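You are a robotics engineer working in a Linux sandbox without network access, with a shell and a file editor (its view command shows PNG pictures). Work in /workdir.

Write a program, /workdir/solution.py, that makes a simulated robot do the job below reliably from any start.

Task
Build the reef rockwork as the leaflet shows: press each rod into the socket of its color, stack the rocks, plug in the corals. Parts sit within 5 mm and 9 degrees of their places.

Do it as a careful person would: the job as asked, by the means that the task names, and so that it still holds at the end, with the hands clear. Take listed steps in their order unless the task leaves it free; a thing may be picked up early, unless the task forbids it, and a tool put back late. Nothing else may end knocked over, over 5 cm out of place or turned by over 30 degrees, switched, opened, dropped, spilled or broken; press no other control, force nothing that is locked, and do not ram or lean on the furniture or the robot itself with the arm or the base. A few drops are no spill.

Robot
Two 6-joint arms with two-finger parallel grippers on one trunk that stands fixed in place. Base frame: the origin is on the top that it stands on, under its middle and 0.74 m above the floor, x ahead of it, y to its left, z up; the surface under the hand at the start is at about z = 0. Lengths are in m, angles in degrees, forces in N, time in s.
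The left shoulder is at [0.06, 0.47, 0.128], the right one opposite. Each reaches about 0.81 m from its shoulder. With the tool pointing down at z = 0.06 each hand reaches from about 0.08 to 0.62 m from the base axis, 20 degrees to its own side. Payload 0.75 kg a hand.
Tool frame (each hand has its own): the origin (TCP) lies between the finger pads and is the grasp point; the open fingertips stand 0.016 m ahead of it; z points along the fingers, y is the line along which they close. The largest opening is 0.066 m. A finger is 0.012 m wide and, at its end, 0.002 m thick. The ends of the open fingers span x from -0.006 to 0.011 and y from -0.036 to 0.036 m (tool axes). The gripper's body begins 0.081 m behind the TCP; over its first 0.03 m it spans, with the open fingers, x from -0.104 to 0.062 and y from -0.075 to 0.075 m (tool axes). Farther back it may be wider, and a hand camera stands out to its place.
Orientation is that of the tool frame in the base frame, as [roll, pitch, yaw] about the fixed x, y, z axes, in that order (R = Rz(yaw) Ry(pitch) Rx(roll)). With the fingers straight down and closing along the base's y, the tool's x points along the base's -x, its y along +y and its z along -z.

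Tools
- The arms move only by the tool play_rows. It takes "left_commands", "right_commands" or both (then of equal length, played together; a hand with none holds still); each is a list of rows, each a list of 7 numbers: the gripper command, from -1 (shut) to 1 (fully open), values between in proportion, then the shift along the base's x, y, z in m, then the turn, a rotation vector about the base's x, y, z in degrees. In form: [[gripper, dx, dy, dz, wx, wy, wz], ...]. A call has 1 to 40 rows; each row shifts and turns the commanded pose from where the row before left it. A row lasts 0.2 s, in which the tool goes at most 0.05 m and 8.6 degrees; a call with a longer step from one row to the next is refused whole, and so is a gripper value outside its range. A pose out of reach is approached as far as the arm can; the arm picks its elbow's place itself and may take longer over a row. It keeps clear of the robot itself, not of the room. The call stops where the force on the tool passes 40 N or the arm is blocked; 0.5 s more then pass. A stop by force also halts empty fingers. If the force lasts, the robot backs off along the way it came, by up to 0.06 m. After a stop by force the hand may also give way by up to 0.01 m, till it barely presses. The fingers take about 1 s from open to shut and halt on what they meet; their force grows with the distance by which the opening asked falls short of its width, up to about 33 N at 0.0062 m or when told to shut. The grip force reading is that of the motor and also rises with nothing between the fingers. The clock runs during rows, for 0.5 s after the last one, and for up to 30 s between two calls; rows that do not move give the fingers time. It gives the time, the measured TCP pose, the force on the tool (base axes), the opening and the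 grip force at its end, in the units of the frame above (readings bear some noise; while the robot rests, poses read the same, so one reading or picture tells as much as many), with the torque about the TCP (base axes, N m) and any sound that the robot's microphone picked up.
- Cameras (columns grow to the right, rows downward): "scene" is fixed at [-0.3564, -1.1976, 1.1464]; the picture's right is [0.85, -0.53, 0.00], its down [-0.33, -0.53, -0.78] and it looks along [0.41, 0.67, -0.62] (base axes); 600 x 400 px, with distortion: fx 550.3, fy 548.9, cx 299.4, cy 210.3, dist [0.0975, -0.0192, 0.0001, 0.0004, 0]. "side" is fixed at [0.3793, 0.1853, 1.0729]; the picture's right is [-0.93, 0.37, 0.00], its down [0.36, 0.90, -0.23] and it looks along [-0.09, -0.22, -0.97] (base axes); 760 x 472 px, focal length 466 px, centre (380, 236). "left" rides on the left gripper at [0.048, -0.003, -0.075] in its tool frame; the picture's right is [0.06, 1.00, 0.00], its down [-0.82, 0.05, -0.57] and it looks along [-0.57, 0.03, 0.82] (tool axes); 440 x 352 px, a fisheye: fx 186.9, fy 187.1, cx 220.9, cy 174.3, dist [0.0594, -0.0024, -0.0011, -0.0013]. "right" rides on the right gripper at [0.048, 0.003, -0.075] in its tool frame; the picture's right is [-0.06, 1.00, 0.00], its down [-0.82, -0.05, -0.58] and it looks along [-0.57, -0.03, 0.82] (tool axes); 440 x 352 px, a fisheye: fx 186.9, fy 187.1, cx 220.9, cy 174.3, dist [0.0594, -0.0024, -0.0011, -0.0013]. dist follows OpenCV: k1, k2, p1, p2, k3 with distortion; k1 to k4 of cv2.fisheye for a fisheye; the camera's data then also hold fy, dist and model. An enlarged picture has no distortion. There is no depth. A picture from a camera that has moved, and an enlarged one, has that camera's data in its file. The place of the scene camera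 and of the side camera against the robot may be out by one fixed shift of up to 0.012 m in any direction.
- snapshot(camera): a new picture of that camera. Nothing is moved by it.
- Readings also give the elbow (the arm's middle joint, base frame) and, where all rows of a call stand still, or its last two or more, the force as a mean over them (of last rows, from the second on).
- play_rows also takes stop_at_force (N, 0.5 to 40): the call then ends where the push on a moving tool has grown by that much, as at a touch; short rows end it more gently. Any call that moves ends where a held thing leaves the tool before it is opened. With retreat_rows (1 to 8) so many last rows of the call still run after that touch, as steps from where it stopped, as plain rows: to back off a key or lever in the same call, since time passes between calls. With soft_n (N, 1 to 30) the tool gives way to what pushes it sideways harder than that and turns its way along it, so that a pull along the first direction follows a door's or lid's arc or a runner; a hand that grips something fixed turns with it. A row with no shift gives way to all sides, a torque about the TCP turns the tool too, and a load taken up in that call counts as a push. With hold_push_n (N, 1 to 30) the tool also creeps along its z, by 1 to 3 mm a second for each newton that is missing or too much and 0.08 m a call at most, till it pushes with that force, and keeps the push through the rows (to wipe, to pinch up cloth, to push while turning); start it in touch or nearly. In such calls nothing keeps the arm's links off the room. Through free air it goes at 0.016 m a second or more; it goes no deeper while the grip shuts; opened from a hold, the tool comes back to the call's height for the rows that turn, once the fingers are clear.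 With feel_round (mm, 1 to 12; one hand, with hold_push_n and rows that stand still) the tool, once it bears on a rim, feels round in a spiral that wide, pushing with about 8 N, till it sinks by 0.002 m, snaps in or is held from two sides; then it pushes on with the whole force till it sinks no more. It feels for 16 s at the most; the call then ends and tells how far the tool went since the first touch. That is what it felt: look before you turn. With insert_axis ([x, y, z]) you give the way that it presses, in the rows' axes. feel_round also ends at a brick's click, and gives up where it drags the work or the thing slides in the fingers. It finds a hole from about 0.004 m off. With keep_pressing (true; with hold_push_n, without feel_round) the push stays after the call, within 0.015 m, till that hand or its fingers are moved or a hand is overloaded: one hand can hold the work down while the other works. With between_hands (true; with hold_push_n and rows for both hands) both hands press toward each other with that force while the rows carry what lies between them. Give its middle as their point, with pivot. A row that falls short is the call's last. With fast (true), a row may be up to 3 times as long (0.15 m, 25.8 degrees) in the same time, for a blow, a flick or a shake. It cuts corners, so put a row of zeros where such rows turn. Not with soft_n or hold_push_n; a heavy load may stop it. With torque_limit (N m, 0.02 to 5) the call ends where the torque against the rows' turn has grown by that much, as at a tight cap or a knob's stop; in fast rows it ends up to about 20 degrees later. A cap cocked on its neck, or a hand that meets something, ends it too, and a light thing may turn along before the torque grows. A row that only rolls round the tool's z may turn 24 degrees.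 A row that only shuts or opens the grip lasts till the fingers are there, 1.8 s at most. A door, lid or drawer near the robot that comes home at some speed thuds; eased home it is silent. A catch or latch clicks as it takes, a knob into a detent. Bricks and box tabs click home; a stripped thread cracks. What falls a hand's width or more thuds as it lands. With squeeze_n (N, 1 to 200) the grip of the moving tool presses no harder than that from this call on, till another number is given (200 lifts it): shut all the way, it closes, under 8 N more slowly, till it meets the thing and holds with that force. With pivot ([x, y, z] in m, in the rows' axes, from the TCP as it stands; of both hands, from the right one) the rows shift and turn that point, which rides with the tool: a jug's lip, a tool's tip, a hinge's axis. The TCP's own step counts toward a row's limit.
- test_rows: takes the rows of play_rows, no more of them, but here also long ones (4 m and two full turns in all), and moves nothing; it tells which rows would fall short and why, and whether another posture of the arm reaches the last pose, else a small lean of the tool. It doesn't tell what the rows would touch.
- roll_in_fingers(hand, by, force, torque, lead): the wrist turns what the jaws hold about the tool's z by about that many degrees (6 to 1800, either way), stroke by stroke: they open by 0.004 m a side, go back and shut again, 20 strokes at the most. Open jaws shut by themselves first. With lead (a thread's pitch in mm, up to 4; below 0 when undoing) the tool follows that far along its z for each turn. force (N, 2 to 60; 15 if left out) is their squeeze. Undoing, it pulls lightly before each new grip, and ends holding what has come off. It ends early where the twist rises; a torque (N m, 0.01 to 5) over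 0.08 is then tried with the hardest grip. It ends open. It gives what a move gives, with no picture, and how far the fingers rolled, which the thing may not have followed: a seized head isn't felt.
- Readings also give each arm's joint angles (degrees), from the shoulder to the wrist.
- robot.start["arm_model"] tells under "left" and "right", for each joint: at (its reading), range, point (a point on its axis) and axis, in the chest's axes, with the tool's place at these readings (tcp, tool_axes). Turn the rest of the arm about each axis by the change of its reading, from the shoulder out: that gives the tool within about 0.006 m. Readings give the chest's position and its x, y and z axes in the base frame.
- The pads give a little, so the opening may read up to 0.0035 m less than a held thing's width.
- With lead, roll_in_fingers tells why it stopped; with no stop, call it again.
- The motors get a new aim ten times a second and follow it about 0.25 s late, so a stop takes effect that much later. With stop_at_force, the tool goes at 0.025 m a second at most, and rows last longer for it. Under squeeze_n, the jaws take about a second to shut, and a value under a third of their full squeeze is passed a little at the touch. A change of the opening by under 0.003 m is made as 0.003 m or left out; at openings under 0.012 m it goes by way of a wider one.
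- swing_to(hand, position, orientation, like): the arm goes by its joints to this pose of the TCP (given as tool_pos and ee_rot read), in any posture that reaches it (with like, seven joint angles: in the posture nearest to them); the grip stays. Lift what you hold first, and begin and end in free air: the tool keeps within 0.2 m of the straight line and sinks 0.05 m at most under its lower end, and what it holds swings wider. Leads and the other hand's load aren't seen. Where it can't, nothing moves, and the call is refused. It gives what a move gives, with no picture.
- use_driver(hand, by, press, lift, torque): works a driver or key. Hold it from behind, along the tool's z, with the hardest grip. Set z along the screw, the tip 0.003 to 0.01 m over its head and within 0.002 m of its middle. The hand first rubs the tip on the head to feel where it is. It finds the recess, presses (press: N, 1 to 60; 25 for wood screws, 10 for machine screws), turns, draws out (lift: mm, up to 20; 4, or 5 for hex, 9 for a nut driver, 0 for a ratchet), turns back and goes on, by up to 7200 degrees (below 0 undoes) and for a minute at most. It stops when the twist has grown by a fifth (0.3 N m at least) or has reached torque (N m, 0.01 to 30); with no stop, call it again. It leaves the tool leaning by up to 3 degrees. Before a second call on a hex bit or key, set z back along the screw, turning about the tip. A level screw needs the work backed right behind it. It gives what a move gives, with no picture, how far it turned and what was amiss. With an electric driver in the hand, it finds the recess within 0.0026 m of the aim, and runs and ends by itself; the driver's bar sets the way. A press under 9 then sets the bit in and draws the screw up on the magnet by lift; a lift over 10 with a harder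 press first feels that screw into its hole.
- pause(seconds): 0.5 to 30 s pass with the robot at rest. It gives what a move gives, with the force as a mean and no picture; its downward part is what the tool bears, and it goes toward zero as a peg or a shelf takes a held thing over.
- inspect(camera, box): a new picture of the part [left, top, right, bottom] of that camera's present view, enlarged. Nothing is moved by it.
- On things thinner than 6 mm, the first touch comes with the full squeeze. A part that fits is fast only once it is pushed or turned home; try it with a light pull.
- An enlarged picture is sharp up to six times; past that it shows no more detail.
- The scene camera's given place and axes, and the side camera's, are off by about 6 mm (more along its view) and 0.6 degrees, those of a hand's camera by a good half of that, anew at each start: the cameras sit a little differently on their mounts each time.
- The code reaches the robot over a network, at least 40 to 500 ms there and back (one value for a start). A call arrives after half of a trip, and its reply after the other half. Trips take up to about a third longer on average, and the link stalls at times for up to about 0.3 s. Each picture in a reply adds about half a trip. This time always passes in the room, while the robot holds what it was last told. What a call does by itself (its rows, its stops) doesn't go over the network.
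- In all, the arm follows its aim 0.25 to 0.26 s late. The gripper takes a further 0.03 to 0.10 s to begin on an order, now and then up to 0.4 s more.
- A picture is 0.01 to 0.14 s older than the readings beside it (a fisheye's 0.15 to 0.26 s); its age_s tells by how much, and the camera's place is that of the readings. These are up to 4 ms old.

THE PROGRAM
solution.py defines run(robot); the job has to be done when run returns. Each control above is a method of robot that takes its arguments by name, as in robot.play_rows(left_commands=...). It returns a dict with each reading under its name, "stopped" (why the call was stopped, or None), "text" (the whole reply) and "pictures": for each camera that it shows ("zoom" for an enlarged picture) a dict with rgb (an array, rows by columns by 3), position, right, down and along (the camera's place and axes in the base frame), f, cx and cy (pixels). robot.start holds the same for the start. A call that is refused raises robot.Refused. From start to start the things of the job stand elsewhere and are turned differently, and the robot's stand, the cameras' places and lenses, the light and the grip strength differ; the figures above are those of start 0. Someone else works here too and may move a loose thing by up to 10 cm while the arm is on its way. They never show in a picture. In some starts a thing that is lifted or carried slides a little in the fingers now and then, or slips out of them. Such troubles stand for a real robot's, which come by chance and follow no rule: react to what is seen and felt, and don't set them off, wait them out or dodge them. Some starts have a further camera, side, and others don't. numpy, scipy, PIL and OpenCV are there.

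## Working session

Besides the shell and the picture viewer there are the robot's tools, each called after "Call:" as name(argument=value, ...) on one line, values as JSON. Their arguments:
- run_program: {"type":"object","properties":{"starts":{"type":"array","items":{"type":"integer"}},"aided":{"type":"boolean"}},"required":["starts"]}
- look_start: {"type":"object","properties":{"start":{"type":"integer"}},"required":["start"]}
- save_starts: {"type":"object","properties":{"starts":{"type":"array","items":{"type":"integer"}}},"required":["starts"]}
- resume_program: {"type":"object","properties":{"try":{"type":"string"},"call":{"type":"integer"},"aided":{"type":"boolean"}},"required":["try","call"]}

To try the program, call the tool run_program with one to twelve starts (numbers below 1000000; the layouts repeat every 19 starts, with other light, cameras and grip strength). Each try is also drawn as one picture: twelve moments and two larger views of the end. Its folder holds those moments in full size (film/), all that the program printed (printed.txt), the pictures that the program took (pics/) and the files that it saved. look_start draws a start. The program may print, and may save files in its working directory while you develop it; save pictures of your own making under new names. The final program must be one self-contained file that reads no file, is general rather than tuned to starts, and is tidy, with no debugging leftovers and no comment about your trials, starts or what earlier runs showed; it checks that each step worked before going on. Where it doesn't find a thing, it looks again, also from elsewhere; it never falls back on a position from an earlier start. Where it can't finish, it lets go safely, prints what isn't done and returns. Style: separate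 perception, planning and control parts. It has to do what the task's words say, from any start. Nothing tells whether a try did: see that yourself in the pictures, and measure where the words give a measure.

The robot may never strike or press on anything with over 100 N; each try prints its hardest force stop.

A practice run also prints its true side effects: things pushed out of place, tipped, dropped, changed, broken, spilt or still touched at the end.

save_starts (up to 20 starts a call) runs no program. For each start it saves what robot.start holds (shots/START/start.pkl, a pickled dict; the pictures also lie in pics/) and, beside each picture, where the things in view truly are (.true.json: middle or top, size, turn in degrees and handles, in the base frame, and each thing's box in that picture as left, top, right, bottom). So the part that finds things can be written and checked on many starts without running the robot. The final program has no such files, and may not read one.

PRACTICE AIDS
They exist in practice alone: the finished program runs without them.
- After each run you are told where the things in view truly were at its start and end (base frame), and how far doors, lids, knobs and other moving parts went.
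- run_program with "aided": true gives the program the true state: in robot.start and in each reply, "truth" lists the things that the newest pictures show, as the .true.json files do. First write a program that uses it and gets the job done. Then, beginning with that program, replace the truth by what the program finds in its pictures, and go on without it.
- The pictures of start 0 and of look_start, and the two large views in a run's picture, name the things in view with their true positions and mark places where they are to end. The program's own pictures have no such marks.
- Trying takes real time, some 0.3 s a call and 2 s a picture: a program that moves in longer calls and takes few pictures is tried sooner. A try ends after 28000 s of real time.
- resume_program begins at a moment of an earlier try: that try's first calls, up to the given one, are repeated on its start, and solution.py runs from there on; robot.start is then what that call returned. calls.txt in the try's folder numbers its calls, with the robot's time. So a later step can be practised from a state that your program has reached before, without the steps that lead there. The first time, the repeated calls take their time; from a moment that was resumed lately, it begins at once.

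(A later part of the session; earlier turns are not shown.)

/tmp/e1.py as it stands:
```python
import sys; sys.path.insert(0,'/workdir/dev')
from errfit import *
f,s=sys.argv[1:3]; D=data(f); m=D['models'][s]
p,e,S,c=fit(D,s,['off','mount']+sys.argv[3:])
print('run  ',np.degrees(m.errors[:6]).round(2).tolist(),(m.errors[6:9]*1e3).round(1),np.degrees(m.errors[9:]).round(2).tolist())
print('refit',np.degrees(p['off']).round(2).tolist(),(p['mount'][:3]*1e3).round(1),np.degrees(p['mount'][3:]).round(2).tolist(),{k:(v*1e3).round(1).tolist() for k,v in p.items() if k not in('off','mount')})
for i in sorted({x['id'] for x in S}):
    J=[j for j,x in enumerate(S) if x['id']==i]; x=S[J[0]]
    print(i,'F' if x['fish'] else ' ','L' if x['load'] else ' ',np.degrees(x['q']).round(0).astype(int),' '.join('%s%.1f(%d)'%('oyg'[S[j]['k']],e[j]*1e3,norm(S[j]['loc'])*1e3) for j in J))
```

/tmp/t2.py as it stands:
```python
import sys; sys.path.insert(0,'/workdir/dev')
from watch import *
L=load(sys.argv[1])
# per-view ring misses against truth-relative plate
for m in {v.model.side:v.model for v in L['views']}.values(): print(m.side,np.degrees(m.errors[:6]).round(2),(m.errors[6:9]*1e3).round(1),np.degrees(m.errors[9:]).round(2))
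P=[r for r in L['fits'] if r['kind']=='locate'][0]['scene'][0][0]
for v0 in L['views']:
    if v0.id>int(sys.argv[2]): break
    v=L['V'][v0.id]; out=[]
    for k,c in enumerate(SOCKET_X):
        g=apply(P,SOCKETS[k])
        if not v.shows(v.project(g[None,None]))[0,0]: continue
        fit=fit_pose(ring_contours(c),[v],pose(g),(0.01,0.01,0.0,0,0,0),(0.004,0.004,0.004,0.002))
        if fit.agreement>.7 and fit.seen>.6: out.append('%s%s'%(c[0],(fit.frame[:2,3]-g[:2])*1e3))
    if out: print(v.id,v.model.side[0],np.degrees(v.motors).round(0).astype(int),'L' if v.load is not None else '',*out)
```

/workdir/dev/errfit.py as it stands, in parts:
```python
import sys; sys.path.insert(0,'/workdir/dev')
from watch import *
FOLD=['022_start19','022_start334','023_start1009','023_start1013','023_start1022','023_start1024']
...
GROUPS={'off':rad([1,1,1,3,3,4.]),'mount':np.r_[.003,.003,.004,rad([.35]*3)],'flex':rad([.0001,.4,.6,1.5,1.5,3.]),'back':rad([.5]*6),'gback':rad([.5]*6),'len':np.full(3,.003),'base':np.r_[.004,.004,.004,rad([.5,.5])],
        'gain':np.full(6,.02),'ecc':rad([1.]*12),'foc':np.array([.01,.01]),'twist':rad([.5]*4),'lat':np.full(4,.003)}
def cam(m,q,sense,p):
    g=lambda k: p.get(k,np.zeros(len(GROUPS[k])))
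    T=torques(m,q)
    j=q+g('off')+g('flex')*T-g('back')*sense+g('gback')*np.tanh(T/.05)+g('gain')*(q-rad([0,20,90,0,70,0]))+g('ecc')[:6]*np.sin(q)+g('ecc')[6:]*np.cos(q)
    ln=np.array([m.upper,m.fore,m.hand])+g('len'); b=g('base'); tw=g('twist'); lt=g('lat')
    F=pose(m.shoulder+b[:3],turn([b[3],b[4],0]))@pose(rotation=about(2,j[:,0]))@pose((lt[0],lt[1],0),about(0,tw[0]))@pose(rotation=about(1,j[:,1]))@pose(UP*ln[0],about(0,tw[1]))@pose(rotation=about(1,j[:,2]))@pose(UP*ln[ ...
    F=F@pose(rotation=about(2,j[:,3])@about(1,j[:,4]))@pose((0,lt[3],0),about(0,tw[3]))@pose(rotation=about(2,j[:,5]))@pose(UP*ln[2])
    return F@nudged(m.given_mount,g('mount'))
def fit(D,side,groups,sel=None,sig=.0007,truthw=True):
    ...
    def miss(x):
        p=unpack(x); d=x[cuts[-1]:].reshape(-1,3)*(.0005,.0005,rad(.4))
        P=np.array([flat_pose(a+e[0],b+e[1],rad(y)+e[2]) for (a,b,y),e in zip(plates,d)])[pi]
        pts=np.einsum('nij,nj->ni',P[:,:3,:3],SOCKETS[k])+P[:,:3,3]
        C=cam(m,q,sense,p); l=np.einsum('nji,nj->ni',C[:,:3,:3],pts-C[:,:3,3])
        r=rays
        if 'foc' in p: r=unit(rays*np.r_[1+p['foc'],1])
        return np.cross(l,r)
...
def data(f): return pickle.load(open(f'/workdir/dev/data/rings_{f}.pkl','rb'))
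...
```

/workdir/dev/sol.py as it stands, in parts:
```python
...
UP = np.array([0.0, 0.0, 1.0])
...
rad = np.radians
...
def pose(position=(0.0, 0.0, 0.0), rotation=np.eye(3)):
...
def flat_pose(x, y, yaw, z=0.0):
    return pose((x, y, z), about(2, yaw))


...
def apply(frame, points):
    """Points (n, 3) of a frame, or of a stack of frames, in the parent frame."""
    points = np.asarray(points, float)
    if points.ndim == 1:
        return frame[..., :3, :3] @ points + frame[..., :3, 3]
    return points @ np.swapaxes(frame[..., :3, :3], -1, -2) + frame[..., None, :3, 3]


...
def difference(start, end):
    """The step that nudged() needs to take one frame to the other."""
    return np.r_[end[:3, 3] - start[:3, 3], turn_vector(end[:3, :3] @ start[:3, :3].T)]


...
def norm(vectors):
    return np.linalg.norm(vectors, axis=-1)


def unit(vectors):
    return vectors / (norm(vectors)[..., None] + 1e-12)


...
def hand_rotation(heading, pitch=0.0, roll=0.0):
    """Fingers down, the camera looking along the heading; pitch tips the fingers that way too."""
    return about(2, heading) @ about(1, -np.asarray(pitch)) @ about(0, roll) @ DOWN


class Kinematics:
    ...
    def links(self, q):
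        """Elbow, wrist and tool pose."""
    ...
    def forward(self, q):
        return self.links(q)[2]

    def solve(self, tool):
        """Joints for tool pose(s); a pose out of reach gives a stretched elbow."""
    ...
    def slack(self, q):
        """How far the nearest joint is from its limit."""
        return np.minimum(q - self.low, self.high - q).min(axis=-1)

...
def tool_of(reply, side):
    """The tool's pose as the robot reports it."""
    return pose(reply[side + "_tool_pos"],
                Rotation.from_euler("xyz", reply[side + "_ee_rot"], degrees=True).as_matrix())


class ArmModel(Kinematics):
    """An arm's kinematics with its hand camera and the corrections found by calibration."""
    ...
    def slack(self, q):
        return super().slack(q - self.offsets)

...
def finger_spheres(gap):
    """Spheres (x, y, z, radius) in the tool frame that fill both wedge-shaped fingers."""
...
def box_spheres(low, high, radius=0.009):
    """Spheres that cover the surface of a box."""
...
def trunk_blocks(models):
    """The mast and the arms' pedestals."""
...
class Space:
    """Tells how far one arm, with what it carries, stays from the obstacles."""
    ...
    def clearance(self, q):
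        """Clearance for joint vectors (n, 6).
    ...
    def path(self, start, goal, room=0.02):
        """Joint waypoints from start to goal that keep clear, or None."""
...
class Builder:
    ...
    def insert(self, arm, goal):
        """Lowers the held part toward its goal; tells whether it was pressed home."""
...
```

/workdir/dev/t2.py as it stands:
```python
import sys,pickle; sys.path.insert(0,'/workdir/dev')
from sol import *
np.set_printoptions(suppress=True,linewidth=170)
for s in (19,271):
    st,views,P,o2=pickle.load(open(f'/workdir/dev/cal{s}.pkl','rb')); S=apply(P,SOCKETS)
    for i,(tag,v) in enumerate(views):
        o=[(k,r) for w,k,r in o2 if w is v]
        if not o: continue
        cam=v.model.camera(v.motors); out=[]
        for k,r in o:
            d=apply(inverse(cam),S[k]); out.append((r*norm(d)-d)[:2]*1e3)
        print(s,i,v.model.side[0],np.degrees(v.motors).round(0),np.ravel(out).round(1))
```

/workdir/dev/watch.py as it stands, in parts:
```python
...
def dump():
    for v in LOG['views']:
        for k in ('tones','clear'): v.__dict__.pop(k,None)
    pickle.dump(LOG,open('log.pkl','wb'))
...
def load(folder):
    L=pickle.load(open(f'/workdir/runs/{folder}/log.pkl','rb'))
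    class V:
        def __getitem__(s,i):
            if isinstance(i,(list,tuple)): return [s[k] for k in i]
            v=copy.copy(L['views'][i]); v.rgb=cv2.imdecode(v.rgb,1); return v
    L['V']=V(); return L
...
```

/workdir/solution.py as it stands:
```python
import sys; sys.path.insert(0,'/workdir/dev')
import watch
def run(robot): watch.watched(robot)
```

```bash
cd /workdir && python3 /tmp/t2.py 023_start1024 72 | grep ' l \|left\|right'; grep -n "calibrate\|plate" runs/023_start1024/trace.txt | head -20; for g in base; do for f in 022_start19 022_start334 023_start1013 023_start1022 023_start1024; do for s in left right; do python3 /tmp/e1.py $f $s $g | sed -n 2p | cut -c1-220; done; done; done
```

```text
left [ 1.8 -0.4  0.1 -4.5 -1.6 -1.7] [0.9 6.1 6.7] [ 0.3 -0.  -0. ]
right [-1.5 -0.2  0.3  1.7 -0.3 -0.3] [-2.2  2.5  4.7] [-0.3 -0.2 -0. ]
3 l [-79   3  76   0 114   1]  o[-4.9 -3.3] y[-5.7 -3.1]
4 l [-85  19  57   0  95   0]  o[ 0.6 -4. ] y[ 0.8 -4.7] g[ 1. -5.]
5 l [-55  21  54   0  94   0]  o[0.2 1.9] y[0.4 1.6]
12 l [ -91   52   38   30  115 -117]  o[-0.3 -1.2] y[ 0.4 -0.9] g[1.2 0.4]
13 l [ -91   52   38   30  115 -117]  o[-0.2 -1.1] y[ 0.4 -1. ] g[ 1.1 -0. ]
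14 l [-113   -9  126   54   63 -104]  o[-1.4  1.8] y[-0.6 -0.8] g[ 0.4 -1.5]
15 l [-104  -35  139   48   51  -87]  o[ 0.2 -0.9] y[ 0.2 -2.3] g[ 0.4 -2.7]
16 l [-47  14  87 -21  74 -84]  o[ 0.2 -1.5] y[-0.8 -1.5]
17 l [-47  14  87 -21  74 -84]  o[ 0.3 -1.5] y[-0.7 -1.7]
18 l [-90  30  71  28  90 -82]  o[-0.4 -0.4] y[-0.2 -0.4] g[0.2 0.1]
19 l [-62  51  32  -4 114 -34]  o[-0.  -0.4] y[0.1 0.4] g[-0.2  0.1]
20 l [-82  12  70  16  93  65]  o[0.4 0.5] y[-0.1 -0.3] g[-0.3 -0.2]
21 l [-38  -3 114 -38  57  64]  o[0.3 0.3] y[-0.1 -0.1] g[-0.4 -0.3]
22 l [-71  26  71   6  84 120]  o[ 1.3 -1. ] y[ 0.5 -1.7] g[ 0. -1.]
23 l [-71  26  71   6  84 120]  o[ 1.6 -0.8] y[ 0.8 -1.5] g[-0.3 -1. ]
24 l [-16  -7 124 -52  67 121]  o[0.4 2.1] y[-0.6 -0.1] g[-1.2 -1. ]
25 l [-16  -7 124 -52  67 121]  o[0.2 2.4] y[-0.7  0. ] g[-1.4 -1.2]
36 l [-39 -18 128   7  52 -31]  g[-6.2  2.5]
40 l [-91  31  77  21  51 -20] L o[ 5.3 -2.6]
41 l [-70  31  75   1  52   5] L o[4.8 1.3]
42 l [-79  30  78   6  54   0]  o[ 4.3 -0.8]
43 l [-79  28  76   6  57   1]  o[ 4.4 -1.2]
44 l [-70  39  66   3  62  -1]  o[4.4 1.4]
49 l [-91  27  72  14  70 -29] L y[ 2.9 -3.2]
50 l [-65   0 100   5  55 -11] L y[0.3 1. ]
51 l [-73  17 103  10  43 -11]  y[1.5 0.2]
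52 l [-73  19 103  10  41 -12]  y[1.4 0.5]
53 l [-73  18 102  10  43 -11]  y[1.4 0.2]
54 l [-73  20 102  10  42 -12]  y[1.7 0.5]
55 l [-73  19 102  10  44 -12]  y[1.1 0.4]
56 l [-73  15 100   9  48 -10]  y[ 1.2 -0.1]
57 l [-66  18 100  14  48 -33]  o[0.2 3. ] y[-0.1  2.2]
62 l [-50   3  98   2  67  25] L g[-2.8  1.6]
63 l [-82 -10 112  -3  51   6] L g[ 0.7 -3.9]
64 l [-63   9 108   6  55   1]  g[-1.4  0.9]
65 l [-63  10 110   5  52   1]  g[-1.4  0.7]
66 l [-63   9 109   5  54   1]  g[-1.4  0.5]
67 l [-63  11 109   5  53   1]  g[-1.4  0.5]
68 l [-63  10 108   5  55   1]  g[-1.3  0.4]
69 l [-62  10 109   5  53   1]  g[-1.5  0.6]
70 l [-62   9 109   5  54   1]  g[-1.5  0.5]
71 l [-62  11 109   4  54   2]  g[-1.7  0.6]
72 l [-63  15 105   7  58   0]  g[-1.5  1. ]
1:  73  133 calibrate [0.24, 0.68, 1.81] 45 err [ 9.  -0.5  0. ] tilt 0/0 yaw -1
28:  91  202  plate a0.63 s0.10 n63 err [14.4  0.7  0. ] tilt 0/0 yaw -1 [40, 41]
46: 132  267  plate a0.57 s0.10 n77 err [11.9 -3.7  0. ] tilt 0/0 yaw -0 [49, 50]
61: 176  322  plate a0.86 s0.17 n145 err [9.  1.9 0. ] tilt 0/0 yaw -1 [56, 57]
72: 195  356  plate a0.70 s0.14 n129 err [10.  -4.5  0. ] tilt 0/0 yaw -1 [62, 63]
97: 280  470  track plate a0.89 s0.43 n382 d [-3.9  1.6  0. ] err [ 6.1 -2.9  0. ] tilt 0/0 yaw -1 [85, 86]
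103: 297  505  plate a0.64 s0.08 n73 err [ 9.3 -4.8  0. ] tilt 0/0 yaw -1 [89, 90]
113: 329  546  plate a0.61 s0.45 n428 err [ 6.3 -6.3  0. ] tilt 0/0 yaw -0 [94, 95]
122: 347  590  plate a0.99 s0.16 n157 err [ 9.6 -0.3  0. ] tilt 0/0 yaw -1 [100, 101]
138: 387  647  plate a0.98 s0.17 n182 err [ 8.9 -0.6  0. ] tilt 0/0 yaw -1 [110, 111]
160: 434  722  plate a0.96 s0.16 n199 err [ 8.8 -1.   0. ] tilt 0/0 yaw -1 [122, 123]
175: 474  791  plate a0.66 s0.57 n709 err [10.1 -4.3  0. ] tilt 0/0 yaw -1 [131, 132]
190: 510  853  plate a0.52 s0.16 n160 err [ 7.7 -5.2  0. ] tilt 0/0 yaw -0 [140, 141]
204: 547  910  plate a0.61 s0.19 n217 err [ 7.5 -3.3  0. ] tilt 0/0 yaw 0 [149, 150]
227: 606  994  plate a0.89 s0.14 n168 err [ 6.1 -1.6  0. ] tilt 0/0 yaw 0 [162, 163]
238: 639 1043  track plate a0.63 s0.10 n110 d [ 2.7 -1.4  0. ] err [ 8.7 -3.   0. ] tilt 0/0 yaw -1 [167, 168]
243: 653 1066  plate a0.57 s0.26 n332 err [10.  -4.9  0. ] tilt 0/0 yaw -1 [171, 172]
253: 691 1111  plate a0.82 s0.16 n211 err [ 9.1 -2.7  0. ] tilt 0/0 yaw -2 [175, 176]
270: 733 1182  plate a0.87 s0.20 n256 err [ 7.9 -2.   0. ] tilt 0/0 yaw -0 [184, 185]
refit [-0.48, -0.11, 0.04, 0.73, -1.04, 3.03] [ 4.5 -0.4 -4.5] [0.01, 0.55, 0.02] {'base': [-0.9, 1.5, -1.2, 1.1, 2.4]}
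refit [0.34, 0.17, -0.43, -1.35, -0.44, 5.17] [ 1.5 -2.   0.6] [-0.01, -0.02, 0.04] {'base': [-3.6, 1.5, -0.5, -0.4, 1.9]}
refit [0.83, 0.59, 0.15, -1.43, 2.28, -3.46] [ 2.4  2.3 -2.6] [0.08, -0.07, -0.04] {'base': [7.0, -0.9, -0.2, -2.8, -2.1]}
refit [-0.51, 0.32, 0.11, 2.31, -0.5, 1.91] [ 2.1  1.3 -6.5] [-0.26, -0.37, 0.0] {'base': [0.8, -2.6, 1.6, 1.3, -2.0]}
refit [-0.57, -0.26, -0.0, 2.15, 0.03, 0.91] [ 3.3  1.4 -2.2] [-0.18, 0.02, -0.01] {'base': [-0.5, -1.6, -1.6, 3.0, 5.3]}
refit [-0.14, 0.17, 0.16, -0.42, 1.74, 0.17] [-1.7  0.4  1.5] [-0.08, 0.06, -0.0] {'base': [4.1, 1.2, -0.0, -0.2, -3.7]}
refit [0.78, 0.18, -0.17, -2.32, -0.12, -1.44] [ 7.  -0.4 -8.9] [-0.05, -0.44, -0.01] {'base': [-1.4, 2.5, -1.2, -2.5, 0.3]}
refit [0.51, -0.36, -0.16, -0.46, -1.86, -1.74] [ 3.8 -0.7 -1.4] [0.19, 0.02, -0.0] {'base': [-3.0, -0.1, -0.9, -1.0, 1.9]}
refit [0.85, -0.42, 0.06, -4.48, -1.68, -3.17] [-0.2  3.2  5.6] [-0.29, 0.13, -0.04] {'base': [-2.1, 5.3, -1.7, -3.0, 4.5]}
refit [-0.6, -0.1, 0.32, 1.71, -0.31, -0.31] [-2.2  2.4  4.6] [-0.36, -0.25, -0.03] {'base': [-0.5, -1.6, 0.6, -0.1, 0.1]}
```

```bash
cd /workdir && cat > /tmp/e2.py <<'E'
import sys; sys.path.insert(0,'/workdir/dev')
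from errfit import *
import errfit
def joint(D,groups,last,sig=.0004,fishw=.4,survey=True):
    sp=np.concatenate([GROUPS[g] for g in groups]); cuts=np.cumsum([len(GROUPS[g]) for g in groups]); N=cuts[-1]
    P0=D['S'][0]['plate']; P0=min((x for x in D['S']),key=lambda x:x['id'])['plate']
    def pack(S): return (np.array([x['q'] for x in S]),np.array([x['sense'] for x in S]),np.array([x['k'] for x in S]),unit(np.array([x['loc'] for x in S])),np.array([fishw if x['fish'] else 1 for x in S]))
    tr={s:pack([x for x in D['S'] if x['side']==s and x['id']<=last and (survey or x['id']>11)]) for s in ('left','right')}
    te={s:[x for x in D['S'] if x['side']==s and x['id']>last and norm(np.subtract(x['plate'],P0)[:2])<.0011 and norm(x['loc'])<.3 and not x['fish']] for s in ('left','right')}
    def unpack(x,s): return dict(zip(groups,np.split(x[(s=='right')*N:][:N]*sp,cuts[:-1])))
    def plate(x): return flat_pose(P0[0]+x[-3]*.03,P0[1]+x[-2]*.03,rad(P0[2])+x[-1]*.1)
    def miss(x,s,d):
        q,sense,k,rays,w=d; pts=apply(plate(x),SOCKETS)[k]; C=cam(D['models'][s],q,sense,unpack(x,s))
        return np.cross(np.einsum('nji,nj->ni',C[:,:3,:3],pts-C[:,:3,3]),rays)*w[:,None]
    r=least_squares(lambda x: np.r_[np.concatenate([miss(x,s,tr[s]).ravel() for s in tr])/sig,x[:-3]],np.zeros(2*N+3),loss='soft_l1')
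    e=np.concatenate([norm(miss(r.x,s,pack(te[s]))) for s in te if te[s]])
    return e,(plate(r.x)[:2,3]-P0[:2])*1e3
lasts={}
for f in FOLD:
    L=load(f); n=[r['n'] for r in L['fits'] if r['kind']=='locate'][0]; lasts[f]=max(v.id for v in L['views'] if v.n<=n)
GROUPS['base']=np.r_[.003,.003,.0015,rad([.2,.2])]
GROUPS['base2']=GROUPS['base']
for extra,kw in [([],dict(survey=False)),([],{}),(['base'],{}),(['base','flex'],{}),(['base','len','lat','twist'],{}),(['base','ecc'],{}),(['base','gain'],{}),(['base','back'],{})]:
    out=[]
    for f in FOLD:
        e,d=joint(data(f),['off','mount']+extra,lasts[f],**kw); out.append('%.2f/%.1f(%2.0f)'%(np.sqrt(np.mean(e**2))*1e3,e.max()*1e3,norm(d)))
    print('%-20s'%'+'.join(extra),*out,flush=True)
E
time python3 /tmp/e2.py
```

```text
                     0.45/1.0( 3) 0.33/0.3( 4) 1.40/2.5( 6) 1.50/2.7( 4) 0.68/0.9( 6) 2.55/4.1( 9)
                     0.39/0.7( 3) 0.27/0.3( 5) 0.73/1.4( 4) 1.02/1.8( 3) 0.35/0.5( 4) 1.65/2.8( 8)
base                 0.31/0.5( 4) 0.21/0.2( 5) 0.31/0.5( 2) 0.79/1.4( 3) 0.18/0.3( 3) 0.31/0.7( 4)
base+flex            0.31/0.6( 4) 0.30/0.4( 5) 0.34/0.6( 2) 0.80/1.3( 3) 0.18/0.2( 3) 0.59/1.1( 4)
base+len+lat+twist   0.33/0.6( 4) 0.16/0.2( 5) 0.31/0.6( 3) 0.83/1.5( 2) 0.27/0.4( 3) 0.47/1.1( 3)
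base+ecc             0.42/0.8( 4) 0.35/0.4( 5) 0.37/0.7( 3) 0.93/1.7( 3) 0.32/0.4( 4) 0.36/0.6( 4)
base+gain            0.41/0.8( 4) 0.27/0.4( 5) 0.38/0.7( 2) 0.70/1.2( 2) 0.22/0.3( 3) 0.34/0.7( 4)
base+back            0.34/0.7( 4) 0.36/0.5( 6) 0.38/0.8( 1) 0.68/1.3( 3) 0.26/0.4( 3) 0.55/1.0( 5)
real	0m44.460s
user	1m18.934s
sys	0m0.144s
```

```bash
cd /workdir && python3 - <<'E'
import re
s=open('/tmp/e2.py').read()
s=s[:s.index("GROUPS['base']=")]+'''
for name,b,extra,kw in [('xy',[.003,.003,1e-6,1e-6,1e-6],[],{}),('xyz',[.003,.003,.0015,1e-6,1e-6],[],{}),('xyz nosurvey',[.003,.003,.0015,1e-6,1e-6],[],dict(survey=False)),('xyz+tilt nos',[.003,.003,.0015,.003,.003],[],dict(survey=False)),('xy tilt',[.003,.003,1e-6,.003,.003],[],{}),('xyz5',[.005,.005,.003,1e-6,1e-6],[],{}),('tilt',[1e-6,1e-6,1e-6,.005,.005],[],{})]:
    GROUPS['base']=np.array(b)
    out=[]
    for f in FOLD:
        e,d=joint(data(f),['off','mount','base']+extra,lasts[f],**kw); out.append('%.2f/%.1f(%2.0f)'%(np.sqrt(np.mean(e**2))*1e3,e.max()*1e3,norm(d)))
    print('%-20s'%name,*out,flush=True)
'''
open('/tmp/e3.py','w').write(s)
E
python3 /tmp/e3.py
```

```text
xy                   0.40/0.7( 4) 0.22/0.3( 6) 0.34/0.6( 2) 0.98/1.6( 2) 0.25/0.3( 3) 0.45/0.9( 4)
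xyz                  0.31/0.5( 4) 0.22/0.3( 6) 0.31/0.5( 2) 0.90/1.5( 3) 0.20/0.3( 3) 0.35/0.7( 4)
xyz nosurvey         0.29/0.5( 3) 0.33/0.4( 7) 0.42/0.7( 2) 1.24/2.3( 2) 0.24/0.4( 3) 0.41/0.9( 3)
xyz+tilt nos         0.30/0.5( 3) 0.30/0.4( 7) 0.40/0.7( 2) 1.00/1.9( 2) 0.23/0.3( 3) 0.32/0.6( 3)
xy tilt              0.33/0.6( 4) 0.21/0.2( 5) 0.34/0.6( 2) 0.79/1.4( 2) 0.24/0.3( 3) 0.32/0.7( 3)
xyz5                 0.30/0.5( 4) 0.22/0.3( 5) 0.31/0.5( 2) 0.89/1.5( 3) 0.20/0.3( 3) 0.35/0.7( 4)
tilt                 0.31/0.5( 3) 0.25/0.3( 5) 0.63/1.3( 4) 0.87/1.7( 4) 0.30/0.3( 4) 0.89/1.5( 9)
```

```bash
cd /workdir && grep -n "body" runs/023_start1009/trace.txt | head -5 | cut -c1-420; grep -n "body" runs/023_start1013/trace.txt | head -5| cut -c1-420; grep -rl test_rows runs/*/solution.py dev/*.py | head; python3 - <<'E'
import pickle
s=pickle.load(open('/workdir/shots/0/start.pkl','rb'))
print(s['arm_model']['left'])
E
```

```text
runs/004_start16/solution.py
runs/018_start61/solution.py
{'at': [52.82, 21.23, 0.0, 63.78, 0.06, 96.33, 52.46], 'range': [[-175.0, 175.0], [-104.0, 70.0], [0.0, 0.0], [2.0, 178.0], [-175.0, 175.0], [-105.0, 126.0], [-175.0, 175.0]], 'point': [[0.06, 0.47, -0.048], [0.06, 0.47, 0.0], [0.06, 0.47, 0.0], [0.1592, 0.3392, 0.2581], [0.2796, 0.1805, 0.2755], [0.3398, 0.1011, 0.2842], [0.3382, 0.103, 0.1795]], 'axis': [[0.0, 0.0, -1.0], [0.7968, 0.6043, 0.0], [0.0, 0.0, 0.0], [0.7968, 0.6043, 0.0], [-0.602, 0.7937, -0.087], [0.7968, 0.6042, -0.0011], [0.015, -0.0179, 0.9997]], 'slides': [False, False, False, False, False, False, False], 'tcp': [0.3369, 0.1047, 0.0845], 'tool_axes': [[-0.9999, 0.0055, 0.0143], [0.0057, 0.9998, 0.0179], [-0.0142, 0.0179, -0.9997]]}
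```

```bash
cd /workdir && grep -n "PRINT\|!!" runs/023_start1009/trace.txt | head -8 | cut -c1-330; grep -n "PRINT\|!!" runs/023_start1013/trace.txt | head -8| cut -c1-330; cat runs/018_start61/solution.py | head -40; head -c 1500 runs/018_start61/printed.txt; python3 - <<'E'
import sys; sys.path.insert(0,'/workdir/dev')
from watch import *
for f in ('023_start1009','023_start1013'):
    L=load(f); k=0
    for n,kw,o in L['calls']:
        if 'body' in o['text']:
            print(n,o['text'][:700].split('time_s')[0],[l for l in o['text'].split('\n') if 'body' in l]); k+=1
            if k>1: break
E
```

```text
31: 104  255 !! None ['heard: snap']
56: 169  368 !! None ['heard: snap']
72: 208  447 !! None ['heard: snap']
97: 259  543 PRINT beige rock: the right arm was stopped: out of reach
100: 265  554 PRINT beige rock: the right arm was stopped: out of reach
107: 273  570 PRINT beige rock: the right arm was stopped: out of reach
115: 281  586 PRINT beige rock: the right arm was stopped: out of reach
123: 289  604 PRINT beige rock: the right arm was stopped: out of reach
31:  99  219 !! None ['heard: snap']
48: 142  287 !! None ['heard: snap']
64: 181  351 !! None ['heard: snap']
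74: 199  381 PRINT white rock: the fingers met something
101: 256  481 PRINT beige rock: the fingers met something
111: 268  505 PRINT beige rock: the fingers met something
121: 281  528 PRINT beige rock: the fingers met something
131: 295  554 PRINT beige rock: the fingers met something
import sys; sys.path.insert(0,'/workdir/dev')
from harness import *
class R:
    def __init__(s,r,start): s.r=r; s.start=start; s.truth={}
    def play_rows(s,**kw):
        print('TEST',s.r.test_rows(**kw)['text'][:600]); o=s.r.play_rows(**kw); print(o['text'][:500]); return o
def run(robot):
    L=pickle.load(open('/workdir/runs/017_start61/log.pkl','rb')); st=pickle.load(open('/workdir/shots/61/start.pkl','rb'))
    r=R(robot,st); r.truth=L['truth0']; b=Builder(r); o=robot.pause(seconds=.5)
    for a in b.arms:
        a.model=[d['view'].model for d in L['views'] if d['view'].model.side==a.side][0]; a._read(o); a.command=tool_of(o,a.side); a.mark=a.motors; a.aimed=a.tool
    truth_scene(b,r); b.scene.plate.frame=truth_frame(r.truth['rock base plate']); a=b.arms[1]
    print(np.degrees(b.space(a).path(a.joints,polar_posture(a.model,*REST))).round())
    b.rest(a)
[[110. -18. 134. -26.  91. 113.]
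 [-10.   1.  77.  -0. 114.  -0.]]
TEST every row is in reach
time_s: 643.0
left_tool_pos: [0.3126, 0.5186, 0.3048]
left_ee_rot: [-179.2, -11.0, -171.0]
left_ft_force: [-0.1, -0.5, -1.0]
left_wrist_torque: [0.02, 0.0, -0.02]
left_finger_gap: 0.0659
left_gripper_force: 0.0
left_joint angles: [-11.2, -10.7, 0.0, 87.8, 0.4, 113.9, -2.0]
left_elbow: [0.063, 0.471, 0.4339]
right_tool_pos: [0.3167, -0.5193, 0.2978]
right_ee_rot: [-177.1, -13.9, 170.6]
right_ft_force: [-2.1, 1.5, -2.7]
right_wrist_torque: [-0.02, -0.01, -0.04]
right_finger_gap: 0.0659
right_gripp
259  ["right hand out of reach, approached as far as the arm can: row 2 (row 2: the arm would meet the robot's body; short by 0.015 m and 4.0 degrees)"]
265  ["right hand out of reach, approached as far as the arm can: row 4 (row 4: the arm would meet the robot's body; short by 0.003 m and 0.0 degrees)"]
256  ["right hand out of reach, approached as far as the arm can: row 3 (row 3: the arm would meet the robot's body; short by 0.009 m and 0.0 degrees)"]
268  ["right hand out of reach, approached as far as the arm can: row 3 (row 3: the arm would meet the robot's body; short by 0.009 m and 0.0 degrees)"]
```

```bash
cd /workdir && cat > solution.py <<'E'
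import sys,pickle; sys.path.insert(0,'/workdir/dev')
from sol import *
def run(robot):
    g=np.random.default_rng(1); out=[]
    for k in range(520):
        side='right' if k%4 else 'left'; m=ArmModel(robot.start,side); t0=tool_of(robot.start,side); q0=m.solve(t0)
        if k<380:
            head=rad(g.uniform(-110,20))*m.outward; z=g.choice([g.uniform(.015,.12),g.uniform(.015,.3)])
            R=hand_rotation(head+g.uniform(-2.9,2.9),rad(g.uniform(-40,60)),rad(g.normal(0,6)))
            rr=np.arange(.36,.03,-.012)
            tools=pose(np.c_[m.shoulder[:2]+np.outer(rr,[np.cos(head),np.sin(head)]),np.full(len(rr),z)],R)
            q=m.solve(tools); ok=(m.slack(q)>0)&(np.abs(np.diff(q,axis=0,prepend=q[:1])).max(1)<.3)
            n=len(ok) if ok.all() else np.argmin(ok)
            if n<6: continue
            qs=np.vstack([np.linspace(q0,q[0],9)[1:-1],q[:n]])
        else:
            while True:
                q=g.uniform(m.low,m.high); q[0]=rad(g.uniform(-130,30))*m.outward; q[4]=g.choice([q[4],g.uniform(1.7,m.high[4])])
                if m.forward(q)[2,3]>.02 and m.forward(q)[2,2]<0: break
            qs=np.linspace(q0,q,31)[1:]
        T=[t0]+list(m.forward(qs)); rows=[[1.0,*d[:3].tolist(),*np.degrees(d[3:]).tolist()] for d in (difference(a,b) for a,b in zip(T,T[1:]))]
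        try: text=robot.test_rows(**{side+'_commands':rows})['text']
        except robot.Refused as e: text='REF '+str(e)
        out.append((side,qs,text))
    pickle.dump((robot.start['arm_model'],out),open('probe.pkl','wb'))
    for s,q,t in out[:5]: print(s,len(q),t[:300])
E
```

```text
(no output)
```

Call:
run_program(starts=[19], aided=true)

```text
start 19: the program ran to its end; ended at 63 s after 492 calls; force stops 0; side effects: none; picture: runs/024_start19/film.png
truly, at the start (base frame, m): rock base plate middle [0.242, -0.013, 0.009], turned 70.0 degrees; white rock middle [0.56, -0.303, 0.021], turned 79.0 degrees; beige rock middle [0.15, -0.32, 0.021], turned -23.0 degrees; purple rock middle [0.444, -0.369, 0.025], turned -147.0 degrees; pink rock middle [0.074, 0.281, 0.016], turned 34.0 degrees; grey rock middle [0.416, 0.276, 0.018], turned 1.0 degrees; long arch rock middle [0.427, 0.103, 0.015], turned -96.0 degrees; teal staghorn coral middle [0.428, -0.235, 0.028], turned 28.0 degrees; orange polyp coral middle [0.407, -0.14, 0.019], turned -71.0 degrees; green brain coral middle [0.241, -0.299, 0.013], turned -75.0 degrees; orange rod middle [0.267, 0.337, 0.06], turned -95.0 degrees; yellow rod middle [0.262, 0.282, 0.044], turned -95.0 degrees; green rod middle [0.272, 0.391, 0.051], turned -95.0 degrees; frag holder middle [0.311, -0.286, 0.014], turned -93.0 degrees; leaflet middle [0.582, 0.063, 0.133], turned -88.0 degrees; rod holder middle [0.267, 0.337, 0.014], turned -95.0 degrees
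truly, at the end (base frame, m): rock base plate middle [0.242, -0.013, 0.009], turned 70.0 degrees; white rock middle [0.56, -0.303, 0.021], turned 79.0 degrees; beige rock middle [0.15, -0.32, 0.021], turned -23.0 degrees; purple rock middle [0.444, -0.369, 0.025], turned -147.0 degrees; pink rock middle [0.074, 0.281, 0.016], turned 34.0 degrees; grey rock middle [0.416, 0.276, 0.018], turned 1.0 degrees; long arch rock middle [0.427, 0.103, 0.015], turned -96.0 degrees; teal staghorn coral middle [0.428, -0.235, 0.028], turned 28.0 degrees; orange polyp coral middle [0.407, -0.14, 0.019], turned -71.0 degrees; green brain coral middle [0.241, -0.299, 0.013], turned -75.0 degrees; orange rod middle [0.267, 0.337, 0.06], turned -95.0 degrees; yellow rod middle [0.262, 0.282, 0.044], turned -95.0 degrees; green rod middle [0.272, 0.391, 0.051], turned -95.0 degrees; frag holder middle [0.311, -0.286, 0.014], turned -93.0 degrees; leaflet middle [0.582, 0.063, 0.133], turned -88.0 degrees; rod holder middle [0.267, 0.337, 0.014], turned -95.0 degrees
left 35 left hand would fall short: row 25, 26, 27, 28, 29, 30, 31, 32, 33, 34, 35 (row 25: the arm would meet the robot's body; short by 0.011 m and 0.0 degrees; no clear posture reaches the last pose from here)
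right 35 right hand would fall short: row 24, 25, 26, 27, 28, 29, 30, 31, 32, 33, 34, 35 (row 24: the arm would meet the robot's body; short by 0.012 m and 0.0 degrees; no clear posture reaches the last pose from here)
right 35 right hand would fall short: row 34, 35 (row 34: the arm would meet the robot's body; short by 0.005 m and 0.0 degrees; no clear posture reaches the last pose from here)
right 14 every row is in reach
left 35 left hand would fall short: row 28, 29, 30, 31, 32, 33, 34, 35 (row 28: the arm would meet the robot's body; short by 0.012 m and 0.0 degrees; no clear posture reaches the last pose from here)
```

```bash
cd /workdir && cat > /tmp/s1.py <<'E'
import sys,re; sys.path.insert(0,'/workdir/dev')
from watch import *
import plot, collections
am,out=pickle.load(open('/workdir/runs/024_start19/probe.pkl','rb'))
st=pickle.load(open('/workdir/shots/19/start.pkl','rb'))
M={s:ArmModel(st,s) for s in ('left','right')}
free,hit=[],[]; why=collections.Counter()
for s,qs,t in out:
    if t.startswith('REF'): why['ref']+=1; continue
    m=re.search(r'\(row (\d+): ([^;]*)',t)
    if not m: free+= [(s,q) for q in qs]; why['ok']+=1; continue
    k=int(m.group(1))-1; why[m.group(2)]+=1
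    free+=[(s,q) for q in qs[:k]]
    if 'body' in m.group(2): hit.append((s,qs[k],qs[k-1]))
print(why,len(free),len(hit))
pickle.dump((free,hit),open('/tmp/fh.pkl','wb'))
for s in M:
    sp=Space(M[s],trunk_blocks(M.values()),.066)
    H=np.array([q for a,q,_ in hit if a==s]); F=np.array([q for a,q in free if a==s])
    print(s,'hit clearance pct',np.percentile(sp.clearance(H)*1e3,[0,25,50,75,90,100]))
    c=sp.clearance(H)
    for i in np.argsort(-c)[:25]:
        T=M[s].forward(H[i]); print('%.0f'%(c[i]*1e3),np.degrees(H[i]).round().astype(int),'r %.0f z %.0f'%(norm(T[:2,3]-M[s].shoulder[:2])*1e3,T[2,3]*1e3),(T[:3,3]*1e3).round())
E
python3 /tmp/s1.py
```

```text
Counter({"the arm would meet the robot's body": 285, 'ok': 184, "the arm can't take that pose from this posture": 17, 'joint 5 at its end (1 is at the shoulder)': 4, 'the arm would meet the other arm': 2}) 13125 285
left hit clearance pct [-44.7 -17.7  -2.   16.   26.8  49.8]
50 [ -22    4  126   11   85 -157] r 144 z 79 [203. 451.  79.]
37 [-118    2  129   21   91 -158] r 132 z 99 [ 71. 338.  99.]
35 [  9   2 131   4  77  32] r 132 z 57 [188. 502.  57.]
31 [ -73    4  138   37   72 -144] r 168 z 53 [205. 385.  53.]
30 [-31   4 134 -26  81 146] r 144 z 70 [112. 335.  70.]
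29 [-19  -6 136  24  72  40] r 156 z 67 [213. 498.  67.]
29 [ -37   -9  135   13   67 -135] r 156 z 62 [205. 411.  62.]
27 [   2  -16  136    5   73 -144] r 132 z 80 [190. 492.  80.]
25 [ 51   8 141 -47  75 153] r 180 z 63 [240. 468.  63.]
25 [ 46  -4 143 -42  62 129] r 180 z 50 [239. 484.  50.]
24 [ 35  -9 144 -34  54 -69] r 180 z 40 [239. 484.  40.]
22 [-68  -9 142 -23  54 -75] r 168 z 36 [ 62. 302.  36.]
22 [-43 -17 146 -25  45 -67] r 180 z 41 [144. 311.  41.]
20 [-39 -17 140  -4  59  69] r 156 z 56 [173. 362.  56.]
19 [-86   2 137  26  69  45] r 156 z 44 [151. 343.  44.]
18 [-32 -21 158  62  27 -91] r 204 z 36 [262. 441.  36.]
17 [-30 -10 143  23  52  39] r 168 z 34 [226. 446.  34.]
17 [-78 -14 140  -3  62 -57] r 144 z 51 [ 81. 327.  51.]
16 [-31   1 135  -5  73   4] r 120 z 44 [152. 393.  44.]
15 [-73 -19 141 -18  63  87] r 156 z 69 [ 50. 314.  69.]
14 [-42   0 136  14  59  54] r 168 z 29 [208. 391.  29.]
11 [ -82  -13  146   28   50 -134] r 168 z 36 [152. 330.  36.]
11 [-23   7 137  28  65  21] r 156 z 25 [214. 497.  25.]
11 [-115    5  140   37   59 -140] r 180 z 25 [ 92. 293.  25.]
10 [ -54   21  134   41   72 -157] r 180 z 24 [237. 438.  24.]
right hit clearance pct [-68.4 -13.    4.3  17.8  25.3 129. ]
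129 [ 70 -81 109 104  99  64] r 292 z 433 [-195. -613.  433.]
72 [  19  -83  135   70  107 -162] r 193 z 260 [ -64. -323.  260.]
72 [ 60 -81 131 -48 105  54] r 147 z 236 [ 168. -570.  236.]
40 [ 28  -6 130  14  85  11] r 132 z 93 [ 146. -370.   93.]
39 [ -34   -9  132   14   78 -148] r 144 z 87 [ 199. -507.   87.]
38 [ 89 -11 136  -3  71 -31] r 132 z 65 [  73. -339.   65.]
36 [112 -17 139 -21  70  -2] r 144 z 74 [  75. -327.   74.]
34 [  63    7  128   17   87 -167] r 132 z 77 [  62. -338.   77.]
31 [ 58  -7 135   0  72  21] r 132 z 58 [ 131. -359.   58.]
30 [  11    5  130   10   79 -168] r 132 z 56 [ 178. -411.   56.]
30 [ 17 -13 139   1  55  78] r 168 z 47 [ 220. -418.   47.]
29 [  6  -5 135  12  69  33] r 144 z 52 [ 194. -418.   52.]
29 [  -2    4  143   51   70 -145] r 192 z 62 [ 191. -330.   62.]
29 [  82    1  132    1   83 -167] r 108 z 68 [  74. -363.   68.]
28 [  16  -10  134   11   76 -163] r 132 z 76 [ 173. -401.   76.]
28 [  17   -6  134   18   75 -141] r 144 z 72 [ 167. -374.   72.]
27 [ -3 -14 140   8  61  29] r 144 z 48 [ 203. -453.   48.]
27 [ -8  -5 136   9  66  31] r 144 z 47 [ 204. -462.   47.]
27 [ 37  -7 135 -10  69 -17] r 144 z 58 [ 191. -411.   58.]
26 [ 53 -13 141 -24  59 -68] r 168 z 55 [ 207. -388.   55.]
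26 [  18   -3  135   21   70 -143] r 156 z 57 [ 173. -363.   57.]
25 [  -2   -6  135   19   73 -149] r 144 z 64 [ 193. -414.   64.]
25 [  65   -4  138   21   64 -136] r 156 z 44 [  61. -314.   44.]
25 [-36 -11 144  39  60  48] r 180 z 57 [ 240. -467.   57.]
24 [ 45 -17 137  -3  64 103] r 156 z 72 [ 176. -366.   72.]
```

```bash
cd /workdir && cat > /tmp/s2.py <<'E'
import sys,re; sys.path.insert(0,'/workdir/dev')
from watch import *
st=pickle.load(open('/workdir/shots/19/start.pkl','rb'))
M={s:ArmModel(st,s) for s in ('left','right')}
free,hit=pickle.load(open('/tmp/fh.pkl','rb')); m=M['left']
F=np.array([q for a,q in free]); H=np.array([q for a,q,_ in hit]); Hf=np.array([q for a,_,q in hit])
keep=H[:,1]>rad(-60); H=H[keep]; Hf=Hf[keep]
groups={'rail':box_spheres((-0.034, -0.076, -0.112), (0.026, 0.076, -0.069)),'fish':box_spheres((0.036, -0.010, -0.099), (0.062, 0.010, -0.077)),'d405':box_spheres((-0.125, -0.028, -0.140), (-0.068, 0.028, -0.085)),'wrist':np.array([(0.0, 0.0, z, 0.042) for z in (-0.13, -0.16, -0.2)]),'fing':finger_spheres(.066)}
def gaps(q,S):
    el,wr,T=m.links(q); P=apply(T,S[:,:3])-m.shoulder
    # base column (vertical segment from table to shoulder) and upper arm
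    col=norm(P-np.clip(P[...,2:],-.128,0)*UP)-S[:,3]
    along=(el-m.shoulder)[:,None]; sh=np.clip((P*along).sum(-1)/m.upper**2,0,1)
    up=norm(P-sh[...,None]*along)-S[:,3]
    return col.min(1),up.min(1)
for g,S in groups.items():
    c,u=gaps(F,S); print(g,'free min col',np.percentile(c*1e3,[0,.1,1]),'upper',np.percentile(u*1e3,[0,.1,1]))
    c,u=gaps(H,S); print('   hit col',np.percentile(c*1e3,[0,10,50,90,100]),'upper',np.percentile(u*1e3,[0,10,50,90,100]))
A=np.vstack(list(groups.values()))
c,u=gaps(H,A); print('all hit col',np.percentile(c*1e3,[0,10,50,75,90,95,99,100]))
c2,u2=gaps(Hf,A); print('last free col',np.percentile(c2*1e3,[0,10,50,75,90,95,99,100]))
G={g:gaps(H,S) for g,S in groups.items()}
for i in np.argsort(-c)[:30]: print(np.degrees(H[i]).round().astype(int),'z %.0f'%(m.forward(H[i])[2,3]*1e3),{g:(int(v[0][i]*1e3),int(v[1][i]*1e3)) for g,v in G.items()})
E
python3 /tmp/s2.py
```

```text
rail free min col [26.  47.3 69.7] upper [26.  42.6 64. ]
   hit col [ 14.8  47.3  82.2 126.4 467.9] upper [ 14.8  41.9  77.8 125.6 302.6]
fish free min col [24.7 52.  94. ] upper [24.7 51.2 90.9]
   hit col [ 29.   78.8 134.1 188.1 562.6] upper [ 29.   74.3 133.3 197.6 346.9]
d405 free min col [13.7 32.1 76.5] upper [13.8 26.1 67.3]
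   hit col [ 12.8  75.5 144.4 214.7 562.9] upper [ 12.8  62.6 138.3 214.  376.2]
wrist free min col [ 58.5  74.1 102.4] upper [ 58.5  73.3 100.9]
   hit col [ 49.4  83.  122.7 160.9 518.9] upper [ 49.4  82.1 117.4 154.7 258. ]
fing free min col [24.9 39.5 64. ] upper [24.9 37.8 60.2]
   hit col [ 15.1  45.4  96.6 136.7 484.1] upper [ 15.1  42.  100.8 146.1 331.6]
all hit col [ 12.8  33.3  71.   88.7 105.  321.9 447.6 459.9]
last free col [ 13.7  42.3  82.4  99.9 117.  339.2 448.4 463. ]
[-98  34  32 -15 107  45] z 308 {'rail': (459, 214), 'fish': (476, 236), 'd405': (562, 319), 'wrist': (505, 245), 'fing': (469, 241)}
[ 94  45  31  21 104  68] z 227 {'rail': (454, 209), 'fish': (511, 262), 'd405': (533, 297), 'wrist': (511, 249), 'fing': (470, 243)}
[86 45 42 37 93 57] z 197 {'rail': (453, 231), 'fish': (505, 271), 'd405': (537, 322), 'wrist': (504, 258), 'fing': (475, 272)}
[ -92   28   28  -44  107 -125] z 419 {'rail': (467, 203), 'fish': (562, 300), 'd405': (446, 207), 'wrist': (518, 245), 'fing': (484, 234)}
[-91  39  60 -20 106  58] z 152 {'rail': (386, 207), 'fish': (407, 248), 'd405': (481, 306), 'wrist': (438, 246), 'fing': (378, 238)}
[119  25  69 -37 108  53] z 236 {'rail': (375, 207), 'fish': (371, 240), 'd405': (471, 309), 'wrist': (410, 244), 'fing': (363, 235)}
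[-93  48  56  -6 114  43] z 105 {'rail': (390, 203), 'fish': (404, 221), 'd405': (478, 308), 'wrist': (438, 236), 'fing': (363, 224)}
[96 41 77  1 91 11] z 44 {'rail': (372, 277), 'fish': (351, 250), 'd405': (465, 364), 'wrist': (392, 258), 'fing': (353, 295)}
[96 40 73 -7 99 -8] z 79 {'rail': (372, 266), 'fish': (357, 235), 'd405': (463, 357), 'wrist': (399, 254), 'fing': (348, 280)}
[-96  47  64  18 113  16] z 95 {'rail': (373, 234), 'fish': (381, 210), 'd405': (460, 332), 'wrist': (417, 238), 'fing': (342, 244)}
[101  51  63 -11 114 150] z 70 {'rail': (368, 209), 'fish': (437, 299), 'd405': (361, 154), 'wrist': (420, 237), 'fing': (340, 226)}
[-99  28  83  -3  83   1] z 96 {'rail': (368, 290), 'fish': (337, 259), 'd405': (462, 374), 'wrist': (377, 257), 'fing': (367, 313)}
[ 95  29  86 -17  78 -23] z 79 {'rail': (330, 271), 'fish': (340, 268), 'd405': (436, 365), 'wrist': (369, 257), 'fing': (344, 298)}
[96 27 85  0 82 -9] z 96 {'rail': (355, 286), 'fish': (329, 258), 'd405': (450, 372), 'wrist': (369, 257), 'fing': (355, 305)}
[ 91  33  90 -16  73 -26] z 37 {'rail': (322, 271), 'fish': (335, 275), 'd405': (427, 364), 'wrist': (360, 257), 'fing': (335, 301)}
[-94  35  89  30  78  28] z 46 {'rail': (316, 261), 'fish': (348, 272), 'd405': (416, 358), 'wrist': (365, 257), 'fing': (333, 293)}
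[100  42  82 -31  94 152] z 53 {'rail': (314, 236), 'fish': (401, 329), 'd405': (320, 181), 'wrist': (374, 257), 'fing': (323, 259)}
[ 99  23  96  -2  64 -21] z 67 {'rail': (324, 283), 'fish': (313, 274), 'd405': (428, 369), 'wrist': (342, 256), 'fing': (336, 312)}
[100  17  98  -4  62  -7] z 97 {'rail': (332, 295), 'fish': (303, 269), 'd405': (429, 375), 'wrist': (334, 254), 'fing': (339, 318)}
[ 98  20 103  -4  52  -1] z 53 {'rail': (334, 302), 'fish': (299, 275), 'd405': (428, 376), 'wrist': (324, 250), 'fing': (345, 331)}
[  96   31   87    6   78 -141] z 60 {'rail': (315, 251), 'fish': (409, 346), 'd405': (295, 212), 'wrist': (366, 257), 'fing': (330, 284)}
[106  21  97 -33  70 -33] z 104 {'rail': (292, 253), 'fish': (334, 279), 'd405': (389, 347), 'wrist': (339, 255), 'fing': (315, 289)}
[-13   4 133   8  69  20] z 36 {'rail': (125, 125), 'fish': (123, 122), 'd405': (223, 227), 'wrist': (157, 153), 'fing': (114, 131)}
[ -22    4  126   11   85 -157] z 79 {'rail': (127, 120), 'fish': (202, 202), 'd405': (133, 90), 'wrist': (177, 166), 'fing': (113, 120)}
[ 16   3 134 -15  69 -14] z 38 {'rail': (114, 116), 'fish': (118, 117), 'd405': (214, 219), 'wrist': (150, 147), 'fing': (111, 125)}
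[ 37  -7 135 -10  69 -17] z 58 {'rail': (112, 112), 'fish': (110, 109), 'd405': (213, 213), 'wrist': (143, 141), 'fing': (115, 118)}
[ 24   0 134  -3  72  -7] z 45 {'rail': (132, 132), 'fish': (107, 106), 'd405': (223, 226), 'wrist': (149, 145), 'fing': (114, 134)}
[  6  14 131  -1  75  -6] z 26 {'rail': (140, 142), 'fish': (117, 114), 'd405': (223, 235), 'wrist': (160, 154), 'fing': (105, 142)}
[ 86  24 128 -24  83 165] z 35 {'rail': (115, 115), 'fish': (188, 205), 'd405': (134, 93), 'wrist': (174, 165), 'fing': (105, 125)}
[ -54   21  134   41   72 -157] z 24 {'rail': (104, 109), 'fish': (179, 199), 'd405': (153, 127), 'wrist': (160, 157), 'fing': (124, 135)}
```

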